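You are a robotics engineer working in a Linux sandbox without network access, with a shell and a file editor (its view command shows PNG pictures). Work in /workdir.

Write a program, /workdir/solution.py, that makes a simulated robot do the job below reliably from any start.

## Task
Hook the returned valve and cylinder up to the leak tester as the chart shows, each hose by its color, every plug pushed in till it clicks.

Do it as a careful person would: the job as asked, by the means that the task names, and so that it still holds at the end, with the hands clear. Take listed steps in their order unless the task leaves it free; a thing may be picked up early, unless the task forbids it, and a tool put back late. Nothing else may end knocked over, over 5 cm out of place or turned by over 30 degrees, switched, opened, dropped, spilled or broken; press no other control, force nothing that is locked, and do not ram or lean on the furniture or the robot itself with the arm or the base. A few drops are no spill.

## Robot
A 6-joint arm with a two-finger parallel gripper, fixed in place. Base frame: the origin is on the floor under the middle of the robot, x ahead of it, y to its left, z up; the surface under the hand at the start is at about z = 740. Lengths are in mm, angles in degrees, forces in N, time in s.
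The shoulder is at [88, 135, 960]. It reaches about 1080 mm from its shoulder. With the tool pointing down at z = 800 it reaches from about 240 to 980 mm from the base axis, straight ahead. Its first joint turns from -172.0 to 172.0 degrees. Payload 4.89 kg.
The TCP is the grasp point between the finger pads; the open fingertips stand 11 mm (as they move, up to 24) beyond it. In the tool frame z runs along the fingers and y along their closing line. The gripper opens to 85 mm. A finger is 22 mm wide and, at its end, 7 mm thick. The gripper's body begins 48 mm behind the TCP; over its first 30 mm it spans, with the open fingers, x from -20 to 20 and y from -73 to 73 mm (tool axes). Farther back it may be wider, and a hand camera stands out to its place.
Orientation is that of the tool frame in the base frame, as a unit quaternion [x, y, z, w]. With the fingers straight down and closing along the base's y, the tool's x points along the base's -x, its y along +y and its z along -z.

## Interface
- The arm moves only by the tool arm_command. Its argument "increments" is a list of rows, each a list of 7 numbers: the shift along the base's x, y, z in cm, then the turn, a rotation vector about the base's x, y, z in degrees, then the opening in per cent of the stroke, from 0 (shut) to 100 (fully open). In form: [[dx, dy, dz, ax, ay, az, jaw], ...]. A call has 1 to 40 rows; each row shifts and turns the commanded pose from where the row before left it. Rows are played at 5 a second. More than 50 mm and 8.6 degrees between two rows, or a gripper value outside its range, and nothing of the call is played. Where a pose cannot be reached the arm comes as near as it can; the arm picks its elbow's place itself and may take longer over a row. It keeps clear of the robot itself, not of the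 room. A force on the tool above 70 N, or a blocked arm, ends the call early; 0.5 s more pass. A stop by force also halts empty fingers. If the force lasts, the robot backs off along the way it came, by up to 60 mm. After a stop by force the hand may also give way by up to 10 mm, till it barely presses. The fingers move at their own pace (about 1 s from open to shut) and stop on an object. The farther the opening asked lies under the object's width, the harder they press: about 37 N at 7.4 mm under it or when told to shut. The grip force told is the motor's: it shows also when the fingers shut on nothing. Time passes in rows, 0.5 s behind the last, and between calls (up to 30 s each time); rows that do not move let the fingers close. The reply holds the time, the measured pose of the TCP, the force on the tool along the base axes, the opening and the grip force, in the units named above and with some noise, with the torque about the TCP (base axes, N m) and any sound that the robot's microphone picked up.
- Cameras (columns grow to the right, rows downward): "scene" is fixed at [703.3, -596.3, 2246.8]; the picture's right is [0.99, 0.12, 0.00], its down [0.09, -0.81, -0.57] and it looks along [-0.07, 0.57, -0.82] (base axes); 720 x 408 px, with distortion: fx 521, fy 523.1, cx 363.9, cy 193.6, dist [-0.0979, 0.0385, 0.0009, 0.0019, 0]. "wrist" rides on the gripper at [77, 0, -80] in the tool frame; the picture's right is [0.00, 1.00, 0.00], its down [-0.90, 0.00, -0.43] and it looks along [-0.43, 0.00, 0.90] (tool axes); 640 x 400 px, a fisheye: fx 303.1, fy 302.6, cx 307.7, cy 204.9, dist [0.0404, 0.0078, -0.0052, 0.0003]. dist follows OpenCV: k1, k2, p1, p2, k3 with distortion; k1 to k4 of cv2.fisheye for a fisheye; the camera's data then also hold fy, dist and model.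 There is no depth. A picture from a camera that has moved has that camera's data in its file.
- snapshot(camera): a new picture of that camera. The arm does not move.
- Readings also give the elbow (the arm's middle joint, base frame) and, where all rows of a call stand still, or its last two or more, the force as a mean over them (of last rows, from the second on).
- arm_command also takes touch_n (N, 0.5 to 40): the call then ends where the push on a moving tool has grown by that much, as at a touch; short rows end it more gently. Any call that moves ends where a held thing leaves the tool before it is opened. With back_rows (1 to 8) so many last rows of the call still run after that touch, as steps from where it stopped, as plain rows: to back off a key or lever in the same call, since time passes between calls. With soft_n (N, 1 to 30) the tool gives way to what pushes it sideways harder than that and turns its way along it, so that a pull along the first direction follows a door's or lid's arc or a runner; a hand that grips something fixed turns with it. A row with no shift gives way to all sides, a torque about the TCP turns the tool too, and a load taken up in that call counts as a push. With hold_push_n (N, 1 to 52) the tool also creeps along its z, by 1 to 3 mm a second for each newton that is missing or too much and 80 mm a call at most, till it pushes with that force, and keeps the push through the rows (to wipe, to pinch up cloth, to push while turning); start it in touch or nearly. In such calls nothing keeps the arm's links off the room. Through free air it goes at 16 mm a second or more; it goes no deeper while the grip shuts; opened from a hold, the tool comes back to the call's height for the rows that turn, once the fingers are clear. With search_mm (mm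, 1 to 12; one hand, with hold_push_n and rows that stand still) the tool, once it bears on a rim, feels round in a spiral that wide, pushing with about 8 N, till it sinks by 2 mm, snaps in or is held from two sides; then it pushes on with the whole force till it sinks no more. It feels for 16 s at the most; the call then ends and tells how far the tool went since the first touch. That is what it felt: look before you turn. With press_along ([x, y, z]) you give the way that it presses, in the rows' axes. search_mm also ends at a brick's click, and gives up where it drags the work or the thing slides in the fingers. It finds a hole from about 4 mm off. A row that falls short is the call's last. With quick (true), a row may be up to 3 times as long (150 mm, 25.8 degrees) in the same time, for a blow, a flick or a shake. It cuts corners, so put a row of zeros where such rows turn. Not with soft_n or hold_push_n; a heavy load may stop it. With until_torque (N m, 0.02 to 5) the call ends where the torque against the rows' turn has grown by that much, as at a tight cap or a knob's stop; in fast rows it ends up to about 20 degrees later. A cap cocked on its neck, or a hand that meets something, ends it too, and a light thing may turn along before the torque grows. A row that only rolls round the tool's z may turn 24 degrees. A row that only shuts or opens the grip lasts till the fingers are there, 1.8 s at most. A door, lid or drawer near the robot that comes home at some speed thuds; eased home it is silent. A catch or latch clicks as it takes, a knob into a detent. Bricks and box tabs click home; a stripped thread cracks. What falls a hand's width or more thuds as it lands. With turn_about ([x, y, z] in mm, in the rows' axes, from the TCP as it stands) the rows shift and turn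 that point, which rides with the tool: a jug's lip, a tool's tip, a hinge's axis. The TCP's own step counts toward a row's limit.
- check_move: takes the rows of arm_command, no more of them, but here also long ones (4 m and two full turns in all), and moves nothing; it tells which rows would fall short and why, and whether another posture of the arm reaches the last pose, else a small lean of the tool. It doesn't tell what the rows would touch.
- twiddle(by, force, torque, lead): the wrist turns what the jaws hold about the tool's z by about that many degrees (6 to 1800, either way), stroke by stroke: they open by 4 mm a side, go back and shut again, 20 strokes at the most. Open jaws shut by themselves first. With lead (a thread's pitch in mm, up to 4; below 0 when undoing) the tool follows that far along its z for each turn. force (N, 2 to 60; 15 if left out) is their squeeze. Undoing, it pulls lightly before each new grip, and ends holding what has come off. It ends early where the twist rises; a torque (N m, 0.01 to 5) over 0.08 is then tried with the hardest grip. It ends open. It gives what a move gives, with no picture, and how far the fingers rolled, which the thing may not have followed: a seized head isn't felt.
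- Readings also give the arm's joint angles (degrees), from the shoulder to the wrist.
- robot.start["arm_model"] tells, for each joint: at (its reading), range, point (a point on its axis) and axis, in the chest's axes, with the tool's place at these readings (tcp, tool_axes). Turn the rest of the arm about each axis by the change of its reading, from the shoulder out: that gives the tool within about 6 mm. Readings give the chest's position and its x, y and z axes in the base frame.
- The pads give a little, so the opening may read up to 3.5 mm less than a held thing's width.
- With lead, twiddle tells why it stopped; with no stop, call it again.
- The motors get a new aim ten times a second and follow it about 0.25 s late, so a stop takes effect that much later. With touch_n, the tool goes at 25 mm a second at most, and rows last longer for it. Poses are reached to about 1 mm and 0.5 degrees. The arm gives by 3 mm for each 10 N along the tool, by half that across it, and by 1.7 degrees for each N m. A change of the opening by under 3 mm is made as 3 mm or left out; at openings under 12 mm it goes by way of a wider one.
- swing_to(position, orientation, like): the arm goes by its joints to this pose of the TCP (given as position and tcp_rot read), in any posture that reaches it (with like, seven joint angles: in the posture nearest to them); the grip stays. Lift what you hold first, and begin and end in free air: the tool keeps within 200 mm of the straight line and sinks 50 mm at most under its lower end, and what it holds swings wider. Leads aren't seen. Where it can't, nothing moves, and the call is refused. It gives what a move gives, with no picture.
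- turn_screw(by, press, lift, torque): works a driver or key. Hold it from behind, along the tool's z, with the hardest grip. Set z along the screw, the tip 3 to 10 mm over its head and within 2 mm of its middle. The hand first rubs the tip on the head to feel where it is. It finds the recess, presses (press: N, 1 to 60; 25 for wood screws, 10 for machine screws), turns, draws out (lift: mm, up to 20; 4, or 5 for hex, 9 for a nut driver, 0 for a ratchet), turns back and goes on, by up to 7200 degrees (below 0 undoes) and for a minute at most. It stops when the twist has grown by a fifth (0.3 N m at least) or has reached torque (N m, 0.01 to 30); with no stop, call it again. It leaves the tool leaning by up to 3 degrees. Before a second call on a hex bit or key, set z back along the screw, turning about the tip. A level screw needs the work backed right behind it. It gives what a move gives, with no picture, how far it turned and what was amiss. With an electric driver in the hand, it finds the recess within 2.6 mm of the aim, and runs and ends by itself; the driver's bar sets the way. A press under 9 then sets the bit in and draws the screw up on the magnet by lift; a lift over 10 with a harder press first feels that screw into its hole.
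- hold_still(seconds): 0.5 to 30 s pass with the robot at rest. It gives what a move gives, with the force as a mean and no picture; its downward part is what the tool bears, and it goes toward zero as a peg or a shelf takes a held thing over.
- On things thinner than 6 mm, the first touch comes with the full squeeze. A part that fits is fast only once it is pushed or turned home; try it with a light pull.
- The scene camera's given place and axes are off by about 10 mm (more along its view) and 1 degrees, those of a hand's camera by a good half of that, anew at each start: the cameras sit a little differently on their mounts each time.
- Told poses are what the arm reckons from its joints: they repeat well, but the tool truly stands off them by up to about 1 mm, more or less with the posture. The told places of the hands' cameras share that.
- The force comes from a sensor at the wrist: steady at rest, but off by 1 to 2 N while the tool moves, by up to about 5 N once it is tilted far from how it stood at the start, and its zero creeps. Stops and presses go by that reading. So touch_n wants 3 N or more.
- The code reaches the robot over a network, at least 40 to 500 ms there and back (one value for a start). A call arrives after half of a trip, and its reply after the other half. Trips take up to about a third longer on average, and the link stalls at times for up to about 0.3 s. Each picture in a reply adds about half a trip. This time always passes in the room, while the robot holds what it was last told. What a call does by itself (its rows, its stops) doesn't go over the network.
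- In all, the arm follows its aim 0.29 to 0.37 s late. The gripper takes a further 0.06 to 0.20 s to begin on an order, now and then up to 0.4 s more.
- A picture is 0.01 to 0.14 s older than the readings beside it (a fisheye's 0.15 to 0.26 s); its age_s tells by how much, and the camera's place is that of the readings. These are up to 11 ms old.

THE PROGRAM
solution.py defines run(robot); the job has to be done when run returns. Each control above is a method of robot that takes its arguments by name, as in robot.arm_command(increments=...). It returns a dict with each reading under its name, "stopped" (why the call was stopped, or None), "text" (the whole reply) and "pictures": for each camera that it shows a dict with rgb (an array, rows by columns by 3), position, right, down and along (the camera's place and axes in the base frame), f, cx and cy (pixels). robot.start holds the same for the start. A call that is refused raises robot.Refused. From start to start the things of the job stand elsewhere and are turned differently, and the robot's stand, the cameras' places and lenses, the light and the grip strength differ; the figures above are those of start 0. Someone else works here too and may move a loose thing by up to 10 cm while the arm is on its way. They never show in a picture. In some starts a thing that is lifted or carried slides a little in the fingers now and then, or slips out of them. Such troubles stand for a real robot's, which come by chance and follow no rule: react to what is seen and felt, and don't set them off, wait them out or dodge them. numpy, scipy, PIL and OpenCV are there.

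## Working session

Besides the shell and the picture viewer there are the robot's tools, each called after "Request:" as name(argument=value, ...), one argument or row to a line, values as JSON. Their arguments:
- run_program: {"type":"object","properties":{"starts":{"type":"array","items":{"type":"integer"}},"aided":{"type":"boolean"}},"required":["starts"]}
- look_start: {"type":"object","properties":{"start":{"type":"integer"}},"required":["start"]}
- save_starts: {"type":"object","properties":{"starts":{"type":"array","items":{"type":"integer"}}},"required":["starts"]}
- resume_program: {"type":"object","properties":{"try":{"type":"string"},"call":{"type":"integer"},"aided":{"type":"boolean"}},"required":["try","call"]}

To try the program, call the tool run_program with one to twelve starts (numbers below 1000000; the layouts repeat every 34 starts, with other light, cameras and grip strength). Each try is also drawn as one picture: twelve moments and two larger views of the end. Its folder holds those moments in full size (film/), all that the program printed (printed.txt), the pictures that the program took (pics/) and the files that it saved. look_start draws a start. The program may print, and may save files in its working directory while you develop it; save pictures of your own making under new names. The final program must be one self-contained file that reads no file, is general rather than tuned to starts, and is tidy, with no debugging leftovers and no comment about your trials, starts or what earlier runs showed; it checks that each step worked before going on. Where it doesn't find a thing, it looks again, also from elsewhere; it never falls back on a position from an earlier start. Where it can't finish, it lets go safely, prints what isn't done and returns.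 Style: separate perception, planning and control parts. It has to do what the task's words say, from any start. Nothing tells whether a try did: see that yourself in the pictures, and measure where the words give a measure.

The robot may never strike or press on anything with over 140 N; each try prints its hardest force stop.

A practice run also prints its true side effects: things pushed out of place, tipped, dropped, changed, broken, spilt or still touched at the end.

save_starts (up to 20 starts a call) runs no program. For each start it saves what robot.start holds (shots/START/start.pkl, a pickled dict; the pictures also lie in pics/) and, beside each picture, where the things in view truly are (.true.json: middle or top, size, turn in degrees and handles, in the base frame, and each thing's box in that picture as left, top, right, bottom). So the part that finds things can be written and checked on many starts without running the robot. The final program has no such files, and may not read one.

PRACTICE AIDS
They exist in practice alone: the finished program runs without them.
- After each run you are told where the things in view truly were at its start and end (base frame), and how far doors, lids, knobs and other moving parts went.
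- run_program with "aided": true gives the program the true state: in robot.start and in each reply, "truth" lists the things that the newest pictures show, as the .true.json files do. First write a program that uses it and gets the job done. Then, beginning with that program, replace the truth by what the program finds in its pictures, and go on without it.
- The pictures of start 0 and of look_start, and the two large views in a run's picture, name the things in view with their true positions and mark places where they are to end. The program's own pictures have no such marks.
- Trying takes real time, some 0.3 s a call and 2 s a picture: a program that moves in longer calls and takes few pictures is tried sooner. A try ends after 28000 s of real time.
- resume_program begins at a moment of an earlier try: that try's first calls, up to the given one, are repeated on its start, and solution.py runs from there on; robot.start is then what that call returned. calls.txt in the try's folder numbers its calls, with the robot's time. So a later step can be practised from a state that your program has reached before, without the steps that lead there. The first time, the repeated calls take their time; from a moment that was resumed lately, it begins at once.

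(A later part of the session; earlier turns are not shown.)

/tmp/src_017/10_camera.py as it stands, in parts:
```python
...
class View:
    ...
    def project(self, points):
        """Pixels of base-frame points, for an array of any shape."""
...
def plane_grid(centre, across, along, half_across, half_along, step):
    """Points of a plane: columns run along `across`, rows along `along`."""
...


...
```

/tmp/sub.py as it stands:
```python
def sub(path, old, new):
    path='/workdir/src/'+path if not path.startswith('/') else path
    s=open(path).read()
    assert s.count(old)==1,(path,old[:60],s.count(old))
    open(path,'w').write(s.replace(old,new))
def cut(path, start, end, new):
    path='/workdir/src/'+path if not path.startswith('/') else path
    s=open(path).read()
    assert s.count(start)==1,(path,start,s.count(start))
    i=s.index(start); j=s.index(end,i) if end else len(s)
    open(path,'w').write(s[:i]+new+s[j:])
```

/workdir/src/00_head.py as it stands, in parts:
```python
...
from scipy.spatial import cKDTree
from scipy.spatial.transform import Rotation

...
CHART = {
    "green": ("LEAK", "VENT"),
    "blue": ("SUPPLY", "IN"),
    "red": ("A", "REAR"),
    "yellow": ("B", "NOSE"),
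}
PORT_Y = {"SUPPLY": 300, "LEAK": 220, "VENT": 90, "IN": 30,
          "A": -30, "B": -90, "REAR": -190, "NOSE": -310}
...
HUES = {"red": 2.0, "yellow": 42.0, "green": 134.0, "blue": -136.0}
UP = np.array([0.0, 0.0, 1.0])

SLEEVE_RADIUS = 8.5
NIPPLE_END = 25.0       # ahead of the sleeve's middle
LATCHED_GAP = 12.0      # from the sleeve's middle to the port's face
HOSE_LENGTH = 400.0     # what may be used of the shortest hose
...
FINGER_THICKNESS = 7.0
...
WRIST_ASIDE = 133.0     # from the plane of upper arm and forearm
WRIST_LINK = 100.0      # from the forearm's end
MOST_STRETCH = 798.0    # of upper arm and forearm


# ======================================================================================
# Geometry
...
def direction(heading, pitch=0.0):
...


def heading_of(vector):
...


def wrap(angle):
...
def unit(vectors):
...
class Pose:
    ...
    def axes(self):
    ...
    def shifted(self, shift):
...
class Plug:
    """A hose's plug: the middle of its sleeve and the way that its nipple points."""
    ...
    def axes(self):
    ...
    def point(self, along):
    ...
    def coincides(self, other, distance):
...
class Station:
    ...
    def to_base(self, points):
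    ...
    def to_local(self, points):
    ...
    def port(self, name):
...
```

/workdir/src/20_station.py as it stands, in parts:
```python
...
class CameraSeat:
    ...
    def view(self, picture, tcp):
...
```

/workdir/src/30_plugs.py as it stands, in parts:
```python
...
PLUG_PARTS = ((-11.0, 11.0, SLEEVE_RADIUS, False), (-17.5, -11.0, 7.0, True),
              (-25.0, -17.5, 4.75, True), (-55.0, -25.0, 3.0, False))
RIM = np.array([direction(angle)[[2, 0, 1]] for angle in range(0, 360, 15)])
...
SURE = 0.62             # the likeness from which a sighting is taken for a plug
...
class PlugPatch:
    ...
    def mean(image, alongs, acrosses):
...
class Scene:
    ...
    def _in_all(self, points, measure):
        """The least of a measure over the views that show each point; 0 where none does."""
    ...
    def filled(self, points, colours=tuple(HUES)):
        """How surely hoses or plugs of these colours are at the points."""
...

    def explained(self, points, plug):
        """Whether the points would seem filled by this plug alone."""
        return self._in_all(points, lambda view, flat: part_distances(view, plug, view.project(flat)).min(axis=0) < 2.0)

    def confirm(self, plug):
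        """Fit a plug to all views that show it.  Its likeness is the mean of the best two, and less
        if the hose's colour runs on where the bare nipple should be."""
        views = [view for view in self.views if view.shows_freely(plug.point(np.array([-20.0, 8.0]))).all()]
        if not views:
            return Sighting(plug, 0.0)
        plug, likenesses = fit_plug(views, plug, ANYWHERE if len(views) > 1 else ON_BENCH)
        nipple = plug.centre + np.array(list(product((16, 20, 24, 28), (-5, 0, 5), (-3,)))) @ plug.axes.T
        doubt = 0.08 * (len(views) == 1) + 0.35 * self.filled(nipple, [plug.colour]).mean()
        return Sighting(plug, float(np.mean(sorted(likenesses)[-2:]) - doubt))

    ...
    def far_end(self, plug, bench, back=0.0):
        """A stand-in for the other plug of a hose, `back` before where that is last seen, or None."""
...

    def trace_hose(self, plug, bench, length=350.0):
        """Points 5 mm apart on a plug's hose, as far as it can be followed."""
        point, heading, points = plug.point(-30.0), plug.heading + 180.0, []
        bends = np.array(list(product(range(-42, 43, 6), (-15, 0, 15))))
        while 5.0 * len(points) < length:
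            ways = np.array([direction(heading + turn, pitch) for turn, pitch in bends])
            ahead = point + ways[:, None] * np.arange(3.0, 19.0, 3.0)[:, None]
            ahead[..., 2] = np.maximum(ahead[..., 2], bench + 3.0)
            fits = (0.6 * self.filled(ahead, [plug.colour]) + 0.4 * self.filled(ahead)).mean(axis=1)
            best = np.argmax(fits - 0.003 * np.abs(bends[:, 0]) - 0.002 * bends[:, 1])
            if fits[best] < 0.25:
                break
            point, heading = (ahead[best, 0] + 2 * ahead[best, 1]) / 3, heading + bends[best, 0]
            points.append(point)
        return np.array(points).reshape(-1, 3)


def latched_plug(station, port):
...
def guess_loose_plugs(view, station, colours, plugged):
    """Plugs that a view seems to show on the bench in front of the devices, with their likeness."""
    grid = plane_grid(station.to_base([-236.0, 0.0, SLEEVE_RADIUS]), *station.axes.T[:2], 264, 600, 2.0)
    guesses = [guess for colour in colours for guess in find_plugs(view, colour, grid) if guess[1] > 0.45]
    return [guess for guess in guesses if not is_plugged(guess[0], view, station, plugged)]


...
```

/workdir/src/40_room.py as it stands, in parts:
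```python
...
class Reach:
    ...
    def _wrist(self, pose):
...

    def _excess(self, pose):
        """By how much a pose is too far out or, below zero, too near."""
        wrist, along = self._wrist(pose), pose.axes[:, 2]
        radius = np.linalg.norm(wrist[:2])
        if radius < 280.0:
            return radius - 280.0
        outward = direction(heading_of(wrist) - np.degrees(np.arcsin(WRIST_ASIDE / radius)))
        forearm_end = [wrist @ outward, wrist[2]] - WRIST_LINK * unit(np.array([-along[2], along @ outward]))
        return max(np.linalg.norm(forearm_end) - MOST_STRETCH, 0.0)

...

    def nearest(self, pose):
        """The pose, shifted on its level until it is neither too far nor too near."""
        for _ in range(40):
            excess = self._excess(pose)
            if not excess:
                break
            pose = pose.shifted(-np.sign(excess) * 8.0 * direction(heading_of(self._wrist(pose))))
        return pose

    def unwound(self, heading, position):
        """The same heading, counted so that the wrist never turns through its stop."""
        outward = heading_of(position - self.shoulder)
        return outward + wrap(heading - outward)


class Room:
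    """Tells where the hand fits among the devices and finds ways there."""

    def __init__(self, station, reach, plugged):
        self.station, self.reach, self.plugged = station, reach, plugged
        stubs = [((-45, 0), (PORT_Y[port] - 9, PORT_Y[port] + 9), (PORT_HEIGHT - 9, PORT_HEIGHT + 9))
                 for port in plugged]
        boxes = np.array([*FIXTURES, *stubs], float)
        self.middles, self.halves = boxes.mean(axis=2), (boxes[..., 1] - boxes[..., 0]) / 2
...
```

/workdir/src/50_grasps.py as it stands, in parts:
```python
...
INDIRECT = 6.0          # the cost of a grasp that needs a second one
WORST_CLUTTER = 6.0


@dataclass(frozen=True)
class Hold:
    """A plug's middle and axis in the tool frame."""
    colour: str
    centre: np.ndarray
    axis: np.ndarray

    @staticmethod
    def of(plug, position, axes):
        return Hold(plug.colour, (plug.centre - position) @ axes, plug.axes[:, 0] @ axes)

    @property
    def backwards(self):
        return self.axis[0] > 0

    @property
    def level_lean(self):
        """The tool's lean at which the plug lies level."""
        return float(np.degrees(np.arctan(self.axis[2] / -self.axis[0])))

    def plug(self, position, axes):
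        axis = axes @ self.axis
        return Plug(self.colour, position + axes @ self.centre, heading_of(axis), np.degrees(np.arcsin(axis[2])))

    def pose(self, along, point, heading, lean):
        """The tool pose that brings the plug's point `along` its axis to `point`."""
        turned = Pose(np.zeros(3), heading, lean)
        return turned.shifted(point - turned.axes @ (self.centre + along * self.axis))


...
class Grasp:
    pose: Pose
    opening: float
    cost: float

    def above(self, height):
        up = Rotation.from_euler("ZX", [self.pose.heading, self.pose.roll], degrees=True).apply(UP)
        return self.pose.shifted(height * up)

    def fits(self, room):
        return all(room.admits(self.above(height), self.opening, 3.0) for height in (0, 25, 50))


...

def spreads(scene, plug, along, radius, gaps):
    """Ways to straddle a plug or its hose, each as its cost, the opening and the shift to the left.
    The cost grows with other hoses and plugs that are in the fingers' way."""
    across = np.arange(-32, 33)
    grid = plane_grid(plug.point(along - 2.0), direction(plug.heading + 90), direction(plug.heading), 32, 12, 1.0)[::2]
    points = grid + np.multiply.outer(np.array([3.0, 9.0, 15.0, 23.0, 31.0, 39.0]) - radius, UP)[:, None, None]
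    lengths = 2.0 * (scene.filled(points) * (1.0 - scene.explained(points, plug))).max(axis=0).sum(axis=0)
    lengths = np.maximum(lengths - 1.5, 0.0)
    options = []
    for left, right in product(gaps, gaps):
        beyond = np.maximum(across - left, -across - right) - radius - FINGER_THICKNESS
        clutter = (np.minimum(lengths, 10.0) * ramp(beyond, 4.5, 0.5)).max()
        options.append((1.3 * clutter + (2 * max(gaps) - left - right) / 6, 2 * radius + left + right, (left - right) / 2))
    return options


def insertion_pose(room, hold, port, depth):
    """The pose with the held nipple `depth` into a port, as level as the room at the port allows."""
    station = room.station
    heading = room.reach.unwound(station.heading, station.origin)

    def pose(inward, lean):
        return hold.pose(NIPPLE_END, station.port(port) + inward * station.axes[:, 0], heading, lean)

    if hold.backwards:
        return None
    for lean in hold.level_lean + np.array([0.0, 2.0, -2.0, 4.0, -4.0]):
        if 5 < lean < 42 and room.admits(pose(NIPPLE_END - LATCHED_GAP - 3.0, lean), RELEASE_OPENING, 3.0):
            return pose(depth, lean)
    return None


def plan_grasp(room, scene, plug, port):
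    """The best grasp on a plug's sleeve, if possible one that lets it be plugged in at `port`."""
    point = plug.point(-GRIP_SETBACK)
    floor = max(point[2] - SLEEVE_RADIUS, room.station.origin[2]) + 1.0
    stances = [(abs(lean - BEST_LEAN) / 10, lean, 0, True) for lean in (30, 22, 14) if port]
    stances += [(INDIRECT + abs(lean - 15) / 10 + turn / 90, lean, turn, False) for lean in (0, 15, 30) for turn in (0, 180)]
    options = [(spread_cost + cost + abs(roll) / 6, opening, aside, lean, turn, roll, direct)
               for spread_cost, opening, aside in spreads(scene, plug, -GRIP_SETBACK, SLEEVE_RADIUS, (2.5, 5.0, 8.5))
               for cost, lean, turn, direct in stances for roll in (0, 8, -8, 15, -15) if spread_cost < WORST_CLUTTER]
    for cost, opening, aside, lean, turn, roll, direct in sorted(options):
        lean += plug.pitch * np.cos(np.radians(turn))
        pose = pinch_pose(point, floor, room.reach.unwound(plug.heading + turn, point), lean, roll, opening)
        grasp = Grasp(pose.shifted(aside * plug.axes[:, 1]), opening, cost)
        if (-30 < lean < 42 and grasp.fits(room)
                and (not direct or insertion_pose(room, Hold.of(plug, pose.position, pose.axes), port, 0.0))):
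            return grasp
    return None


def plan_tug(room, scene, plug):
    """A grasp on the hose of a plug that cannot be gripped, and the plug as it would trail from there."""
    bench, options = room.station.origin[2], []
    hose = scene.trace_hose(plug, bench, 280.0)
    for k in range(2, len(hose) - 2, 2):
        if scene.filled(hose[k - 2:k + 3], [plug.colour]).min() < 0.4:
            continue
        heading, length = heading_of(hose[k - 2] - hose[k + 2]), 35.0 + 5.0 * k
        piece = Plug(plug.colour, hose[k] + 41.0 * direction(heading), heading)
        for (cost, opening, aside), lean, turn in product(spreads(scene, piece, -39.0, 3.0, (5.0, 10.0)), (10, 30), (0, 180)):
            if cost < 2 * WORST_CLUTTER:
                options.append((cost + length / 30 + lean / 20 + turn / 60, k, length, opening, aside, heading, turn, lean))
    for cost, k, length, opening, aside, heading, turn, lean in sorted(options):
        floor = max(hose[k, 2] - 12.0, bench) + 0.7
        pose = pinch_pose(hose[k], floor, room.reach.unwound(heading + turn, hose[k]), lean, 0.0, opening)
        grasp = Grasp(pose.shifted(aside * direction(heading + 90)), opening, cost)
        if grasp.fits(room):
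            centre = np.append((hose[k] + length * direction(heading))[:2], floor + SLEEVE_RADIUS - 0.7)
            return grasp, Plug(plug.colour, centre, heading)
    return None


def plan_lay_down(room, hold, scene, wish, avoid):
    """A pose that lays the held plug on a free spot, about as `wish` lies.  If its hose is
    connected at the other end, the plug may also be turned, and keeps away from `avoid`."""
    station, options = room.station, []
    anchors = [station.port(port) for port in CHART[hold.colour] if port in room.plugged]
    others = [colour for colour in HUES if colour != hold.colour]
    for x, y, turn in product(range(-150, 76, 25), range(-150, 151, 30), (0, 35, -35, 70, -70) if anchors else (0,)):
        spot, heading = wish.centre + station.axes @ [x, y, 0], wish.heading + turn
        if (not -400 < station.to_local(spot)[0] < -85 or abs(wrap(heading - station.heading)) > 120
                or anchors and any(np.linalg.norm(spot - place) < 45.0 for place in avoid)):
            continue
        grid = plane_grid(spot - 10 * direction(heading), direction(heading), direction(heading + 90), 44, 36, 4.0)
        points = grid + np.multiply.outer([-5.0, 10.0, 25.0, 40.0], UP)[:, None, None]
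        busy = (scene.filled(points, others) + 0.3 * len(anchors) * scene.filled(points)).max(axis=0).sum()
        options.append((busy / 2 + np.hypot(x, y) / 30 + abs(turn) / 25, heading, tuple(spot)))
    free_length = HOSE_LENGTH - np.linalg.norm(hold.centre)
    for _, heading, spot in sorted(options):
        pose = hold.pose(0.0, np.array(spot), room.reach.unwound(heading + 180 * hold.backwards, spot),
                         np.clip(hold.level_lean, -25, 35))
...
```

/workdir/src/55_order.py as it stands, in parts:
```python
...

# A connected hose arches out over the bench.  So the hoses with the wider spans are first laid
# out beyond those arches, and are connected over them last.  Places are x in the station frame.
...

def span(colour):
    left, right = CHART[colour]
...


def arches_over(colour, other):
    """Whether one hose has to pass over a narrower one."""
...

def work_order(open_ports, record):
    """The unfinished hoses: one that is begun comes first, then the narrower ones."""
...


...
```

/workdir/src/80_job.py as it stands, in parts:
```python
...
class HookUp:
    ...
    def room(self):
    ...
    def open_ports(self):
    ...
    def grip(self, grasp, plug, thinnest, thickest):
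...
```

```bash
cd /workdir && cp -r src /tmp/src_018 && python3 - <<'E'
exec(open('/tmp/sub.py').read())
# ---- reach
cut('40_room.py','    def _excess(self','    def nearest(','''    @staticmethod
    def _bearing(wrist):
        """The heading of the arm's plane."""
        return heading_of(wrist) - np.degrees(np.arcsin(min(WRIST_ASIDE / np.linalg.norm(wrist[:2]), 1.0)))

    def _excess(self, pose):
        """By how much a pose is too far out or, below zero, too near."""
        wrist, along = self._wrist(pose), pose.axes[:, 2]
        radius, outward = np.linalg.norm(wrist[:2]), direction(self._bearing(wrist))
        if radius < LEAST_RADIUS:
            return radius - LEAST_RADIUS
        forearm_end = [wrist @ outward, wrist[2]] - WRIST_LINK * unit(np.array([-along[2], along @ outward]))
        return max(np.linalg.norm(forearm_end) - MOST_STRETCH, 0.0)

    def covers(self, pose):
        return not self._excess(pose) and abs(pose.heading - self._bearing(self._wrist(pose))) < MOST_TWIST

''')
cut('40_room.py','    def unwound(','class Room:','''    def unwound(self, heading, position):
        """The same heading, or the nearest, counted so that the wrist stays short of its stops."""
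        offset = position - self.shoulder
        bearing = self._bearing(offset + 100.0 * direction(heading_of(offset)))
        return bearing + np.clip(wrap(heading - bearing), 7.0 - MOST_TWIST, MOST_TWIST - 7.0)


''')
sub('00_head.py','''MOST_STRETCH = 798.0    # of upper arm and forearm
''','''MOST_STRETCH = 798.0    # of upper arm and forearm
LEAST_RADIUS = 280.0    # of the wrist about the first joint
MOST_TWIST = 171.0      # of the last joint
''')
sub('00_head.py','SLEEVE_RADIUS = 8.5\n','SLEEVE_RADIUS = 8.5\nHOSE_RADIUS = 3.0\n')

# ---- scene
sub('30_plugs.py','(-55.0, -25.0, 3.0, False))','(-55.0, -25.0, HOSE_RADIUS, False))')
cut('30_plugs.py','    def explained(','    def confirm(','''    def explained(self, points, centres, radii):
        """Whether the points would seem filled by these spheres alone."""
        def covered(view, flat):
            sizes = radii * view.focal[0] / np.linalg.norm(centres - view.position, axis=1)
            return (cdist(view.project(flat), view.project(centres)) < sizes + 2.0).any(axis=1)

        return self._in_all(points, covered)

''')
sub('00_head.py','from scipy.spatial.transform','from scipy.spatial.distance import cdist\nfrom scipy.spatial.transform')
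sub('30_plugs.py','    def trace_hose(','''    def on_hose(self, plug, bench):
        """A roughly placed plug, shifted so that its tail lies on its hose."""
        tail = plug.point(np.arange(-45.0, -29.0, 3.0))
        shifts = np.array([aside * plug.axes[:, 1] + (bench + height - plug.centre[2]) * UP
                           for aside in range(-12, 13, 2) for height in range(3, 56, 4)])
        fits = self.filled(tail + shifts[:, None], [plug.colour]).mean(axis=1)
        return replace(plug, centre=plug.centre + shifts[np.argmax(fits - 0.004 * np.linalg.norm(shifts, axis=1))])

    def trace_hose(''')
sub('30_plugs.py','np.maximum(ahead[..., 2], bench + 3.0)','np.maximum(ahead[..., 2], bench + HOSE_RADIUS)')
sub('30_plugs.py','[-236.0, 0.0, SLEEVE_RADIUS]), *station.axes.T[:2], 264, 600','[-266.0, 0.0, SLEEVE_RADIUS]), *station.axes.T[:2], 294, 600')

# ---- grasps
cut('50_grasps.py','def spreads(','def insertion_pose(','''def spreads(scene, point, heading, radius, body, gaps):
    """Ways to straddle a plug or a hose at a point, each as its cost, the opening and the shift to
    the left.  The cost grows with what is in the fingers' way, other than the spheres of its `body`."""
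    across = np.arange(-32, 33)
    grid = plane_grid(point - 2.0 * direction(heading), direction(heading + 90), direction(heading), 32, 12, 1.0)[::2]
    points = grid + np.multiply.outer(np.array([3.0, 9.0, 15.0, 23.0, 31.0, 39.0]) - radius, UP)[:, None, None]
    lengths = 2.0 * (scene.filled(points) * (1.0 - scene.explained(points, *body))).max(axis=0).sum(axis=0)
    lengths = np.clip(lengths - 1.5, 0.0, 10.0)
    options = []
    for left, right in product(gaps, gaps):
        beyond = np.maximum(across - left, -across - right) - radius - FINGER_THICKNESS
        clutter = (lengths * np.interp(beyond, [-3.5, -1.0, 4.5], [1.5, 0.5, 0.0])).max()
        options.append((clutter + (2 * max(gaps) - left - right) / 6, 2 * radius + left + right, (left - right) / 2))
    return options


''')
cut('50_grasps.py','''    options = [(spread_cost + cost''','''        lean += plug.pitch''','''    alongs = np.arange(-54.0, 12.0, 1.5)
    radii = np.select([alongs <= front for _, front, *_ in PLUG_PARTS[::-1]], [part[2] for part in PLUG_PARTS[::-1]])
    ways = spreads(scene, point, plug.heading, SLEEVE_RADIUS, (plug.point(alongs), radii), (2.5, 5.0, 8.5))
    options = [(spread_cost + cost + abs(roll) / 6, opening, aside, lean, turn, roll, direct)
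               for spread_cost, opening, aside in ways if spread_cost < WORST_CLUTTER
               for cost, lean, turn, direct in stances
               for roll in (0, 8, -8, 13, -13) if abs(roll) * opening < MOST_SLANT]
    for cost, opening, aside, lean, turn, roll, direct in sorted(options):
''')
sub('50_grasps.py','''WORST_CLUTTER = 6.0
''','''WORST_CLUTTER = 6.0
MOST_SLANT = 325.0      # roll times opening; beyond it the higher finger squeezes the plug out
''')
cut('50_grasps.py','''    hose = scene.trace_hose(plug, bench, 280.0)''','''    for cost, k, length''','''    hose = scene.trace_hose(plug, bench, 280.0)
    for k in range(2, len(hose) - 4, 2):
        if scene.filled(hose[k - 2:k + 3], [plug.colour]).min() < 0.4:
            continue
        heading, length = heading_of(hose[k - 2] - hose[k + 2]), 35.0 + 5.0 * k
        body = ndimage.zoom(np.vstack([plug.point(np.array([-25.0, -30.0])), hose])[max(k - 4, 0):k + 9], (3, 1), order=1)
        ways = spreads(scene, hose[k], heading, HOSE_RADIUS, (body, HOSE_RADIUS + 1.5), (5.0, 10.0))
        for (cost, opening, aside), lean, turn in product(ways, (10, 30), (0, 180)):
            if cost < 2 * WORST_CLUTTER:
                options.append((1.5 * cost + length / 30 + lean / 20 + turn / 60, k, length, opening, aside, heading, turn, lean))
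''')
cut('50_grasps.py','def plan_lay_down(','''    free_length =''','''def plan_lay_down(room, hold, scene, wish, avoid, distance):
    """A pose that lays the held plug on a free spot, about as `wish` lies, and at least
    `distance` from the places to `avoid`."""
    station, options = room.station, []
    anchors = [station.port(port) for port in CHART[hold.colour] if port in room.plugged]
    others = [colour for colour in HUES if colour != hold.colour]
    for x, y, turn in product(range(-175, 101, 25), range(-180, 181, 30), (0, 35, -35) if anchors else (0,)):
        spot, heading = wish.centre + station.axes @ [x, y, 0], wish.heading + turn
        if not -410 < station.to_local(spot)[0] < -85:
            continue
        grid = plane_grid(spot - 10 * direction(heading), direction(heading), direction(heading + 90), 44, 32, 4.0)
        points = grid + np.multiply.outer([-5.0, 10.0, 25.0, 40.0], UP)[:, None, None]
        busy = (scene.filled(points, others) + 0.15 * scene.filled(points)).max(axis=0).sum()
        nearness = max([0.0] + [distance - np.linalg.norm(spot - place) for place in avoid])
        options.append((busy / 2 + nearness / 2 + np.hypot(1.5 * x, y) / 30 + abs(turn) / 25, heading, tuple(spot)))
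''')

# ---- order
cut('55_order.py','# A connected hose arches','def span(','''# A connected hose arches out over the bench.  So the hoses with the wider spans are first drawn
# out beyond those arches, and are connected over them last.  Places are x in the station frame;
# the two plugs of a loose hose are laid in a near and a far lane, so that they do not cross.
ARCH_REACH = -270.0
WAITING_LANES = (-300.0, -375.0)
WORKING_LANES = (-110.0, -200.0)
MOST_SHIFTS = 4
PATIENCE = 4            # setbacks in a row after which a hose is left for later


@dataclass(frozen=True)
class Errand:
    """A plug to be taken to a port or, if it has none or cannot go in yet, to a spot on the bench."""
    plug: Plug
    port: str | None
    spot: Plug
    draped: bool = False
    drawback: float = 0.0


class Record:
    """What has been tried with one hose since a plug of it last went in."""

    def __init__(self):
        self.failed = []        # plugs whose errands failed
        self.unfit = []         # places from which a plug could not be taken to its port
        self.setbacks = 0       # in a row
        self.shifts = 0

    def failures(self, plug):
        return sum(plug.coincides(other, 15.0) for other in self.failed)

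    def note(self, errand, worked):
        self.setbacks = 0 if worked else self.setbacks + 1
        if not worked:
            self.failed.append(errand.plug)
        if errand.port:
            self.unfit.append(errand.plug.centre)
        else:
            self.shifts += worked


''')
cut('55_order.py','def work_order(',None,'''def work_order(open_ports, records):
    """The unfinished hoses: one that is begun comes first, then the narrower ones."""
    return sorted(open_ports, key=lambda colour: (records[colour].setbacks // PATIENCE,
                                                  len(open_ports[colour]), span(colour)))


def lying(station, colour, x, y, turn):
    """A plug on the bench, with its place and heading given in the station frame."""
    return Plug(colour, station.to_base([x, y, SLEEVE_RADIUS + 1.0]), station.heading + turn)


def berth(station, plug, partner):
    """Where to lay a plug of a loose hose, and what speaks against moving it there.

    The hose is laid along the row with its plugs towards the middle.  In the working lanes it is
    backed up and slanted, so that its loop draws the other plug away from the devices."""
    side = np.sign(PORT_Y[CHART[plug.colour][0]])
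    waits = any(arches_over(plug.colour, other) for other in CHART)
    near, far = WAITING_LANES if waits else WORKING_LANES
    other_x, other_y, _ = station.to_local((partner or plug).centre)
    inner = partner is not None and side * (partner.centre - plug.centre) @ plug.axes[:, 1] < 0
    x = near if inner and other_x < near - 45.0 else far
    y, turn = (100.0, -90.0) if waits else (np.clip(side * other_y + 45.0, 120.0, 230.0), -65.0)
    crosses, is_there = inner and x == far, station.to_local(plug.centre)[0] < x + 30.0
    return lying(station, plug.colour, x, side * y, side * turn), 9.0 * crosses + 15.0 * is_there


def resting_place(station, plug):
    """Where to lay the free end of a hose that is begun: near where it lies, but easy to grip."""
    x, y, _ = station.to_local(plug.centre)
    turn = np.clip(wrap(plug.heading - station.heading), -110.0, 110.0)
    return lying(station, plug.colour, np.clip(x, -350.0, -130.0), y, turn)


def choose_port(plug, partner):
    """The port for a hose's first plug, such that its two ends need not cross."""
    ports = CHART[plug.colour]
    if partner:
        return ports[int((partner.centre - plug.centre) @ plug.axes[:, 1] > 0)]
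    return max(ports, key=lambda port: abs(PORT_Y[port]))


def strands(station, plug, partner):
    """Whether plugging in would drag the hose's other plug up against the devices."""
    if partner is None:
        return station.to_local(plug.centre)[0] > -160
    own, other = (station.to_local(p.centre)[0] for p in (plug, partner))
    share = np.interp(other - own, [-40, 20], [0.15, 0.5]) + 0.25 * max(partner.axes[:, 0] @ station.axes[:, 0], 0)
    return other + share * (-LATCHED_GAP - own) > -65


def is_draped(station, scene, plug):
    """Whether a plug's hose lies on or between the devices."""
    x, y, z = station.to_local(scene.trace_hose(plug, station.origin[2])).T
    return np.sum((np.abs(y) < 380) & ((x > 10) | (x > -20) & (z > 28))) > 2


def first_errands(station, scene, plugs, may_shift, must_wait):
    """For each plug of a loose hose, what would be done with it."""
    draped = any(is_draped(station, scene, plug) for plug in plugs[:2])
    errands = []
    for plug in plugs:
        partner = next((other for other in plugs if other is not plug), None)
        spot, drawback = berth(station, plug, partner)
        shift = must_wait or may_shift and (draped or strands(station, plug, partner))
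        errands.append(Errand(plug, None if shift else choose_port(plug, partner), spot, draped, drawback))
    return errands


def second_errands(room, scene, plugs, colour, record):
    """The same for a hose that is begun.  If its free plug is not seen or cannot be got at,
    the hose is followed from its connected end instead, less far after each setback."""
    station = room.station
    free, taken = sorted(CHART[colour], key=lambda port: port in room.plugged)
    if not plugs or record.setbacks and record.setbacks % 2 == 0:
        stand_in = scene.far_end(latched_plug(station, taken), station.origin[2], 35.0 * max(record.setbacks - 2, 0))
        plugs = [stand_in] if stand_in else plugs
    return [Errand(plug, free, resting_place(station, plug)) for plug in plugs]


def errand_of_hose(room, scene, sightings, colour, record, must_wait=False):
    """The best thing to do with a hose, or None if it is not seen.  Nearer plugs go in first."""
    count = sum(port not in room.plugged for port in CHART[colour])
    own = [s for s in sightings if s.plug.colour == colour][:count + 1]
    plugs = [s.plug for s in own]
    if count == 2:
        errands = first_errands(room.station, scene, plugs, record.shifts < MOST_SHIFTS, must_wait)
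    else:
        errands = second_errands(room, scene, plugs, colour, record)

    def cost(rank):
        errand = errands[rank]
        grasp = plan_grasp(room, scene, errand.plug, errand.port)
        doubt = 60 * max(0.7 - own[rank].likeness, 0) + 25 * (rank >= count) + 12 * record.failures(errand.plug)
        distance = -room.station.to_local(errand.plug.centre)[0] * (count - 1)
        drawback = 0.0 if grasp and grasp.direct else errand.drawback
        return (grasp.cost if grasp else 3 * INDIRECT) + doubt + distance / 14 + drawback

    if len(errands) < 2:
        return next(iter(errands), None)
    return errands[min(range(len(errands)), key=cost)]


def is_in_the_way(station, sightings, colour, open_ports, record):
    """Whether a loose hose lies where a narrower one has yet to arch."""
    plugs = [s.plug for s in sightings if s.plug.colour == colour and s.likeness > SURE][:2]
    limit = ARCH_REACH + 30.0 * (record.shifts > 1)
    return (len(open_ports[colour]) == 2 and any(arches_over(colour, other) for other in open_ports)
            and record.shifts < MOST_SHIFTS and record.setbacks < PATIENCE
            and any(station.to_local(plug.centre)[0] > limit for plug in plugs))


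def next_errand(room, scene, sightings, open_ports, records):
    """What to do next, or None."""
    order = work_order(open_ports, records)
    for colour in order:
        if is_in_the_way(room.station, sightings, colour, open_ports, records[colour]):
            return errand_of_hose(room, scene, sightings, colour, records[colour], must_wait=True)
    errands = (errand_of_hose(room, scene, sightings, colour, records[colour]) for colour in order)
    return next(filter(None, errands), None)


''')
sub('50_grasps.py','''    cost: float

    def above''','''    cost: float
    direct: bool = False    # whether the plug can go into its port without being gripped anew

    def above''')
sub('50_grasps.py','pose.shifted(aside * plug.axes[:, 1]), opening, cost)','pose.shifted(aside * plug.axes[:, 1]), opening, cost, direct)')
sub('50_grasps.py','''        return Hold(plug.colour, (plug.centre - position) @ axes, plug.axes[:, 0] @ axes)
''','''        """The shut fingers centre the plug and turn it into line."""
        return Hold(plug.colour, (plug.centre - position) @ axes * [1, 0, 1], unit(plug.axes[:, 0] @ axes * [1, 0, 1]))
''')
E
grep -n "Hold.of\|Hold(" src/*.py; grep -h check_hold runs/018*/log.txt | sed 's/.*hold\[/[/' | awk -F'[][,]' '{print $3}' | sort -n | awk '{a[NR]=$1} END{print NR,a[1],a[int(NR*.1)],a[int(NR/2)],a[int(NR*.9)],a[NR]}'
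```

```text
src/50_grasps.py:23:        return Hold(plug.colour, (plug.centre - position) @ axes * [1, 0, 1], unit(plug.axes[:, 0] @ axes * [1, 0, 1]))
src/50_grasps.py:118:                and (not direct or insertion_pose(room, Hold.of(plug, pose.position, pose.axes), port, 0.0))):
src/80_job.py:102:        self.hold = Hold.of(plug, arm.position, arm.axes)
src/80_job.py:166:        hold = Hold.of(plug, arm.position, arm.axes)
96 -0.2 0.0 0.5 0.8 1.2
```

```bash
cd /workdir; ls; wc -l src/*.py; cat build.sh; cat /tmp/sub.py; cat src/00_head.py src/55_order.py
```

```text
build.sh
dev
pics
runs
shots
solution.py
src
start0
tools
v
  144 src/00_head.py
  102 src/10_camera.py
  127 src/20_station.py
  218 src/30_plugs.py
   47 src/35_held.py
  116 src/40_room.py
  170 src/50_grasps.py
  179 src/55_order.py
   76 src/60_arm.py
   50 src/70_survey.py
  352 src/80_job.py
 1581 total
#!/bin/bash
cd /workdir; if [ "$1" = final ]; then cat src/*.py > solution.py; else cat src/*.py dev/trace.py > solution.py; fi
cd /tmp && python3 -c "
import sys;sys.dont_write_bytecode=True;sys.path.insert(0,'/workdir');import solution"
def sub(path, old, new):
    path='/workdir/src/'+path if not path.startswith('/') else path
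    s=open(path).read()
    assert s.count(old)==1,(path,old[:60],s.count(old))
    open(path,'w').write(s.replace(old,new))
def cut(path, start, end, new):
    path='/workdir/src/'+path if not path.startswith('/') else path
    s=open(path).read()
    assert s.count(start)==1,(path,start,s.count(start))
    i=s.index(start); j=s.index(end,i) if end else len(s)
    open(path,'w').write(s[:i]+new+s[j:])
"""Hook the valve and the cylinder up to the leak tester with four colour-coded hoses.

Lengths are in mm, angles in degrees, forces in N.  The station frame has its origin on the
bench under the middle of the valve's port row, x into the devices, y to the left and z up.
"""
from dataclasses import dataclass, replace
from functools import cached_property, lru_cache
from itertools import combinations, product

import cv2
import numpy as np
from scipy import ndimage
from scipy.optimize import least_squares
from scipy.spatial import cKDTree
from scipy.spatial.distance import cdist
from scipy.spatial.transform import Rotation

# ======================================================================================
# The job and the equipment
# ======================================================================================

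CHART = {
    "green": ("LEAK", "VENT"),
    "blue": ("SUPPLY", "IN"),
    "red": ("A", "REAR"),
    "yellow": ("B", "NOSE"),
}
PORT_Y = {"SUPPLY": 300, "LEAK": 220, "VENT": 90, "IN": 30,
          "A": -30, "B": -90, "REAR": -190, "NOSE": -310}
PORT_HEIGHT = 50.0
BENCH_Z = 740.0
HUES = {"red": 2.0, "yellow": 42.0, "green": 134.0, "blue": -136.0}
UP = np.array([0.0, 0.0, 1.0])

SLEEVE_RADIUS = 8.5
HOSE_RADIUS = 3.0
NIPPLE_END = 25.0       # ahead of the sleeve's middle
LATCHED_GAP = 12.0      # from the sleeve's middle to the port's face
HOSE_LENGTH = 400.0     # what may be used of the shortest hose

FINGER_END = 24.0       # beyond the TCP, when nearly shut
FINGER_HALF_WIDTH = 11.0
FINGER_THICKNESS = 7.0
WRIST_OFFSET = 242.0    # behind the TCP
WRIST_ASIDE = 133.0     # from the plane of upper arm and forearm
WRIST_LINK = 100.0      # from the forearm's end
MOST_STRETCH = 798.0    # of upper arm and forearm
LEAST_RADIUS = 280.0    # of the wrist about the first joint
MOST_TWIST = 171.0      # of the last joint


# ======================================================================================
# Geometry
# ======================================================================================

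def direction(heading, pitch=0.0):
    h, p = np.radians([heading, pitch])
    return np.array([np.cos(h) * np.cos(p), np.sin(h) * np.cos(p), np.sin(p)])


def heading_of(vector):
    return float(np.degrees(np.arctan2(vector[1], vector[0])))


def wrap(angle):
    return (angle + 180.0) % 360.0 - 180.0


def unit(vectors):
    return vectors / np.maximum(np.linalg.norm(vectors, axis=-1, keepdims=True), 1e-9)


@dataclass(frozen=True)
class Pose:
    """A tool pose.  The fingers point down, leaning by `lean` towards `heading`, and close
    across it; the camera trails behind.  `roll` turns the tool about the heading."""
    position: np.ndarray
    heading: float
    lean: float = 0.0
    roll: float = 0.0

    @property
    def axes(self):
        turn = Rotation.from_euler("ZXY", [self.heading, self.roll, 180.0 - self.lean], degrees=True)
        return turn.as_matrix()

    def shifted(self, shift):
        return replace(self, position=self.position + shift)

    def steps_to(self, other, step, turn):
        """How many steps of at most `step` mm and `turn` degrees lead to another pose."""
        angle = np.hypot(other.heading - self.heading, abs(other.lean - self.lean) + abs(other.roll - self.roll))
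        return int(np.ceil(max(np.linalg.norm(other.position - self.position) / step, angle / turn) - 1e-6))

    def towards(self, other, share):
        pairs = zip(vars(self).values(), vars(other).values())
        return Pose(*(a + (b - a) * share for a, b in pairs))

    @staticmethod
    def of(position, axes, near_heading):
        heading, roll, rest = Rotation.from_matrix(axes).as_euler("ZXY", degrees=True)
        return Pose(np.array(position, float), near_heading + wrap(heading - near_heading),
                    wrap(180.0 - rest), roll)


@dataclass(frozen=True)
class Plug:
    """A hose's plug: the middle of its sleeve and the way that its nipple points."""
    colour: str
    centre: np.ndarray
    heading: float
    pitch: float = 0.0

    @property
    def axes(self):
        return Rotation.from_euler("ZY", [self.heading, -self.pitch], degrees=True).as_matrix()

    def point(self, along):
        return self.centre + np.multiply.outer(along, direction(self.heading, self.pitch))

    def coincides(self, other, distance):
        return self.colour == other.colour and np.linalg.norm(self.centre - other.centre) < distance


@dataclass(frozen=True)
class Station:
    """The row of tester, valve and cylinder, as it stands in the base frame."""
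    origin: np.ndarray
    heading: float

    @property
    def axes(self):
        return Rotation.from_euler("z", self.heading, degrees=True).as_matrix()

    def to_base(self, points):
        return self.origin + np.asarray(points, float) @ self.axes.T

    def to_local(self, points):
        return (np.asarray(points, float) - self.origin) @ self.axes

    def port(self, name):
        return self.to_base([0.0, PORT_Y[name], PORT_HEIGHT])


# ======================================================================================
# Planning: the order of work
# ======================================================================================

# A connected hose arches out over the bench.  So the hoses with the wider spans are first drawn
# out beyond those arches, and are connected over them last.  Places are x in the station frame;
# the two plugs of a loose hose are laid in a near and a far lane, so that they do not cross.
ARCH_REACH = -270.0
WAITING_LANES = (-300.0, -375.0)
WORKING_LANES = (-110.0, -200.0)
MOST_SHIFTS = 4
PATIENCE = 4            # setbacks in a row after which a hose is left for later


@dataclass(frozen=True)
class Errand:
    """A plug to be taken to a port or, if it has none or cannot go in yet, to a spot on the bench."""
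    plug: Plug
    port: str | None
    spot: Plug
    draped: bool = False
    drawback: float = 0.0


class Record:
    """What has been tried with one hose since a plug of it last went in."""

    def __init__(self):
        self.failed = []        # plugs whose errands failed
        self.unfit = []         # places from which a plug could not be taken to its port
        self.setbacks = 0       # in a row
        self.shifts = 0

    def failures(self, plug):
        return sum(plug.coincides(other, 15.0) for other in self.failed)

    def note(self, errand, worked):
        self.setbacks = 0 if worked else self.setbacks + 1
        if not worked:
            self.failed.append(errand.plug)
        if errand.port:
            self.unfit.append(errand.plug.centre)
        else:
            self.shifts += worked


def span(colour):
    left, right = CHART[colour]
    return PORT_Y[left] - PORT_Y[right]


def arches_over(colour, other):
    """Whether one hose has to pass over a narrower one."""
    (left, right), (other_left, other_right) = ([PORT_Y[port] for port in CHART[c]] for c in (colour, other))
    return span(colour) > span(other) and left > other_right and right < other_left


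def work_order(open_ports, records):
    """The unfinished hoses: one that is begun comes first, then the narrower ones."""
    return sorted(open_ports, key=lambda colour: (records[colour].setbacks // PATIENCE,
                                                  len(open_ports[colour]), span(colour)))


def lying(station, colour, x, y, turn):
    """A plug on the bench, with its place and heading given in the station frame."""
    return Plug(colour, station.to_base([x, y, SLEEVE_RADIUS + 1.0]), station.heading + turn)


def berth(station, plug, partner):
    """Where to lay a plug of a loose hose, and what speaks against moving it there.

    The hose is laid along the row with its plugs towards the middle.  In the working lanes it is
    backed up and slanted, so that its loop draws the other plug away from the devices."""
    side = np.sign(PORT_Y[CHART[plug.colour][0]])
    waits = any(arches_over(plug.colour, other) for other in CHART)
    near, far = WAITING_LANES if waits else WORKING_LANES
    other_x, other_y, _ = station.to_local((partner or plug).centre)
    inner = partner is not None and side * (partner.centre - plug.centre) @ plug.axes[:, 1] < 0
    x = near if inner and other_x < near - 45.0 else far
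    y, turn = (100.0, -90.0) if waits else (np.clip(side * other_y + 45.0, 120.0, 230.0), -65.0)
    crosses, is_there = inner and x == far, station.to_local(plug.centre)[0] < x + 30.0
    return lying(station, plug.colour, x, side * y, side * turn), 9.0 * crosses + 15.0 * is_there


def resting_place(station, plug):
    """Where to lay the free end of a hose that is begun: near where it lies, but easy to grip."""
    x, y, _ = station.to_local(plug.centre)
    turn = np.clip(wrap(plug.heading - station.heading), -110.0, 110.0)
    return lying(station, plug.colour, np.clip(x, -350.0, -130.0), y, turn)


def choose_port(plug, partner):
    """The port for a hose's first plug, such that its two ends need not cross."""
    ports = CHART[plug.colour]
    if partner:
        return ports[int((partner.centre - plug.centre) @ plug.axes[:, 1] > 0)]
    return max(ports, key=lambda port: abs(PORT_Y[port]))


def strands(station, plug, partner):
    """Whether plugging in would drag the hose's other plug up against the devices."""
    if partner is None:
        return station.to_local(plug.centre)[0] > -160
    own, other = (station.to_local(p.centre)[0] for p in (plug, partner))
    share = np.interp(other - own, [-40, 20], [0.15, 0.5]) + 0.25 * max(partner.axes[:, 0] @ station.axes[:, 0], 0)
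    return other + share * (-LATCHED_GAP - own) > -65


def is_draped(station, scene, plug):
    """Whether a plug's hose lies on or between the devices."""
    x, y, z = station.to_local(scene.trace_hose(plug, station.origin[2])).T
    return np.sum((np.abs(y) < 380) & ((x > 10) | (x > -20) & (z > 28))) > 2


def first_errands(station, scene, plugs, may_shift, must_wait):
    """For each plug of a loose hose, what would be done with it."""
    draped = any(is_draped(station, scene, plug) for plug in plugs[:2])
    errands = []
    for plug in plugs:
        partner = next((other for other in plugs if other is not plug), None)
        spot, drawback = berth(station, plug, partner)
        shift = must_wait or may_shift and (draped or strands(station, plug, partner))
        errands.append(Errand(plug, None if shift else choose_port(plug, partner), spot, draped, drawback))
    return errands


def second_errands(room, scene, plugs, colour, record):
    """The same for a hose that is begun.  If its free plug is not seen or cannot be got at,
    the hose is followed from its connected end instead, less far after each setback."""
    station = room.station
    free, taken = sorted(CHART[colour], key=lambda port: port in room.plugged)
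    if not plugs or record.setbacks and record.setbacks % 2 == 0:
        stand_in = scene.far_end(latched_plug(station, taken), station.origin[2], 35.0 * max(record.setbacks - 2, 0))
        plugs = [stand_in] if stand_in else plugs
    return [Errand(plug, free, resting_place(station, plug)) for plug in plugs]


def errand_of_hose(room, scene, sightings, colour, record, must_wait=False):
    """The best thing to do with a hose, or None if it is not seen.  Nearer plugs go in first."""
    count = sum(port not in room.plugged for port in CHART[colour])
    own = [s for s in sightings if s.plug.colour == colour][:count + 1]
    plugs = [s.plug for s in own]
    if count == 2:
        errands = first_errands(room.station, scene, plugs, record.shifts < MOST_SHIFTS, must_wait)
    else:
        errands = second_errands(room, scene, plugs, colour, record)

    def cost(rank):
        errand = errands[rank]
        grasp = plan_grasp(room, scene, errand.plug, errand.port)
        doubt = 60 * max(0.7 - own[rank].likeness, 0) + 25 * (rank >= count) + 12 * record.failures(errand.plug)
        distance = -room.station.to_local(errand.plug.centre)[0] * (count - 1)
        drawback = 0.0 if grasp and grasp.direct else errand.drawback
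        return (grasp.cost if grasp else 3 * INDIRECT) + doubt + distance / 14 + drawback

    if len(errands) < 2:
        return next(iter(errands), None)
    return errands[min(range(len(errands)), key=cost)]


def is_in_the_way(station, sightings, colour, open_ports, record):
    """Whether a loose hose lies where a narrower one has yet to arch."""
    plugs = [s.plug for s in sightings if s.plug.colour == colour and s.likeness > SURE][:2]
    limit = ARCH_REACH + 30.0 * (record.shifts > 1)
    return (len(open_ports[colour]) == 2 and any(arches_over(colour, other) for other in open_ports)
            and record.shifts < MOST_SHIFTS and record.setbacks < PATIENCE
            and any(station.to_local(plug.centre)[0] > limit for plug in plugs))


def next_errand(room, scene, sightings, open_ports, records):
    """What to do next, or None."""
    order = work_order(open_ports, records)
    for colour in order:
        if is_in_the_way(room.station, sightings, colour, open_ports, records[colour]):
            return errand_of_hose(room, scene, sightings, colour, records[colour], must_wait=True)
    errands = (errand_of_hose(room, scene, sightings, colour, records[colour]) for colour in order)
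    return next(filter(None, errands), None)
```

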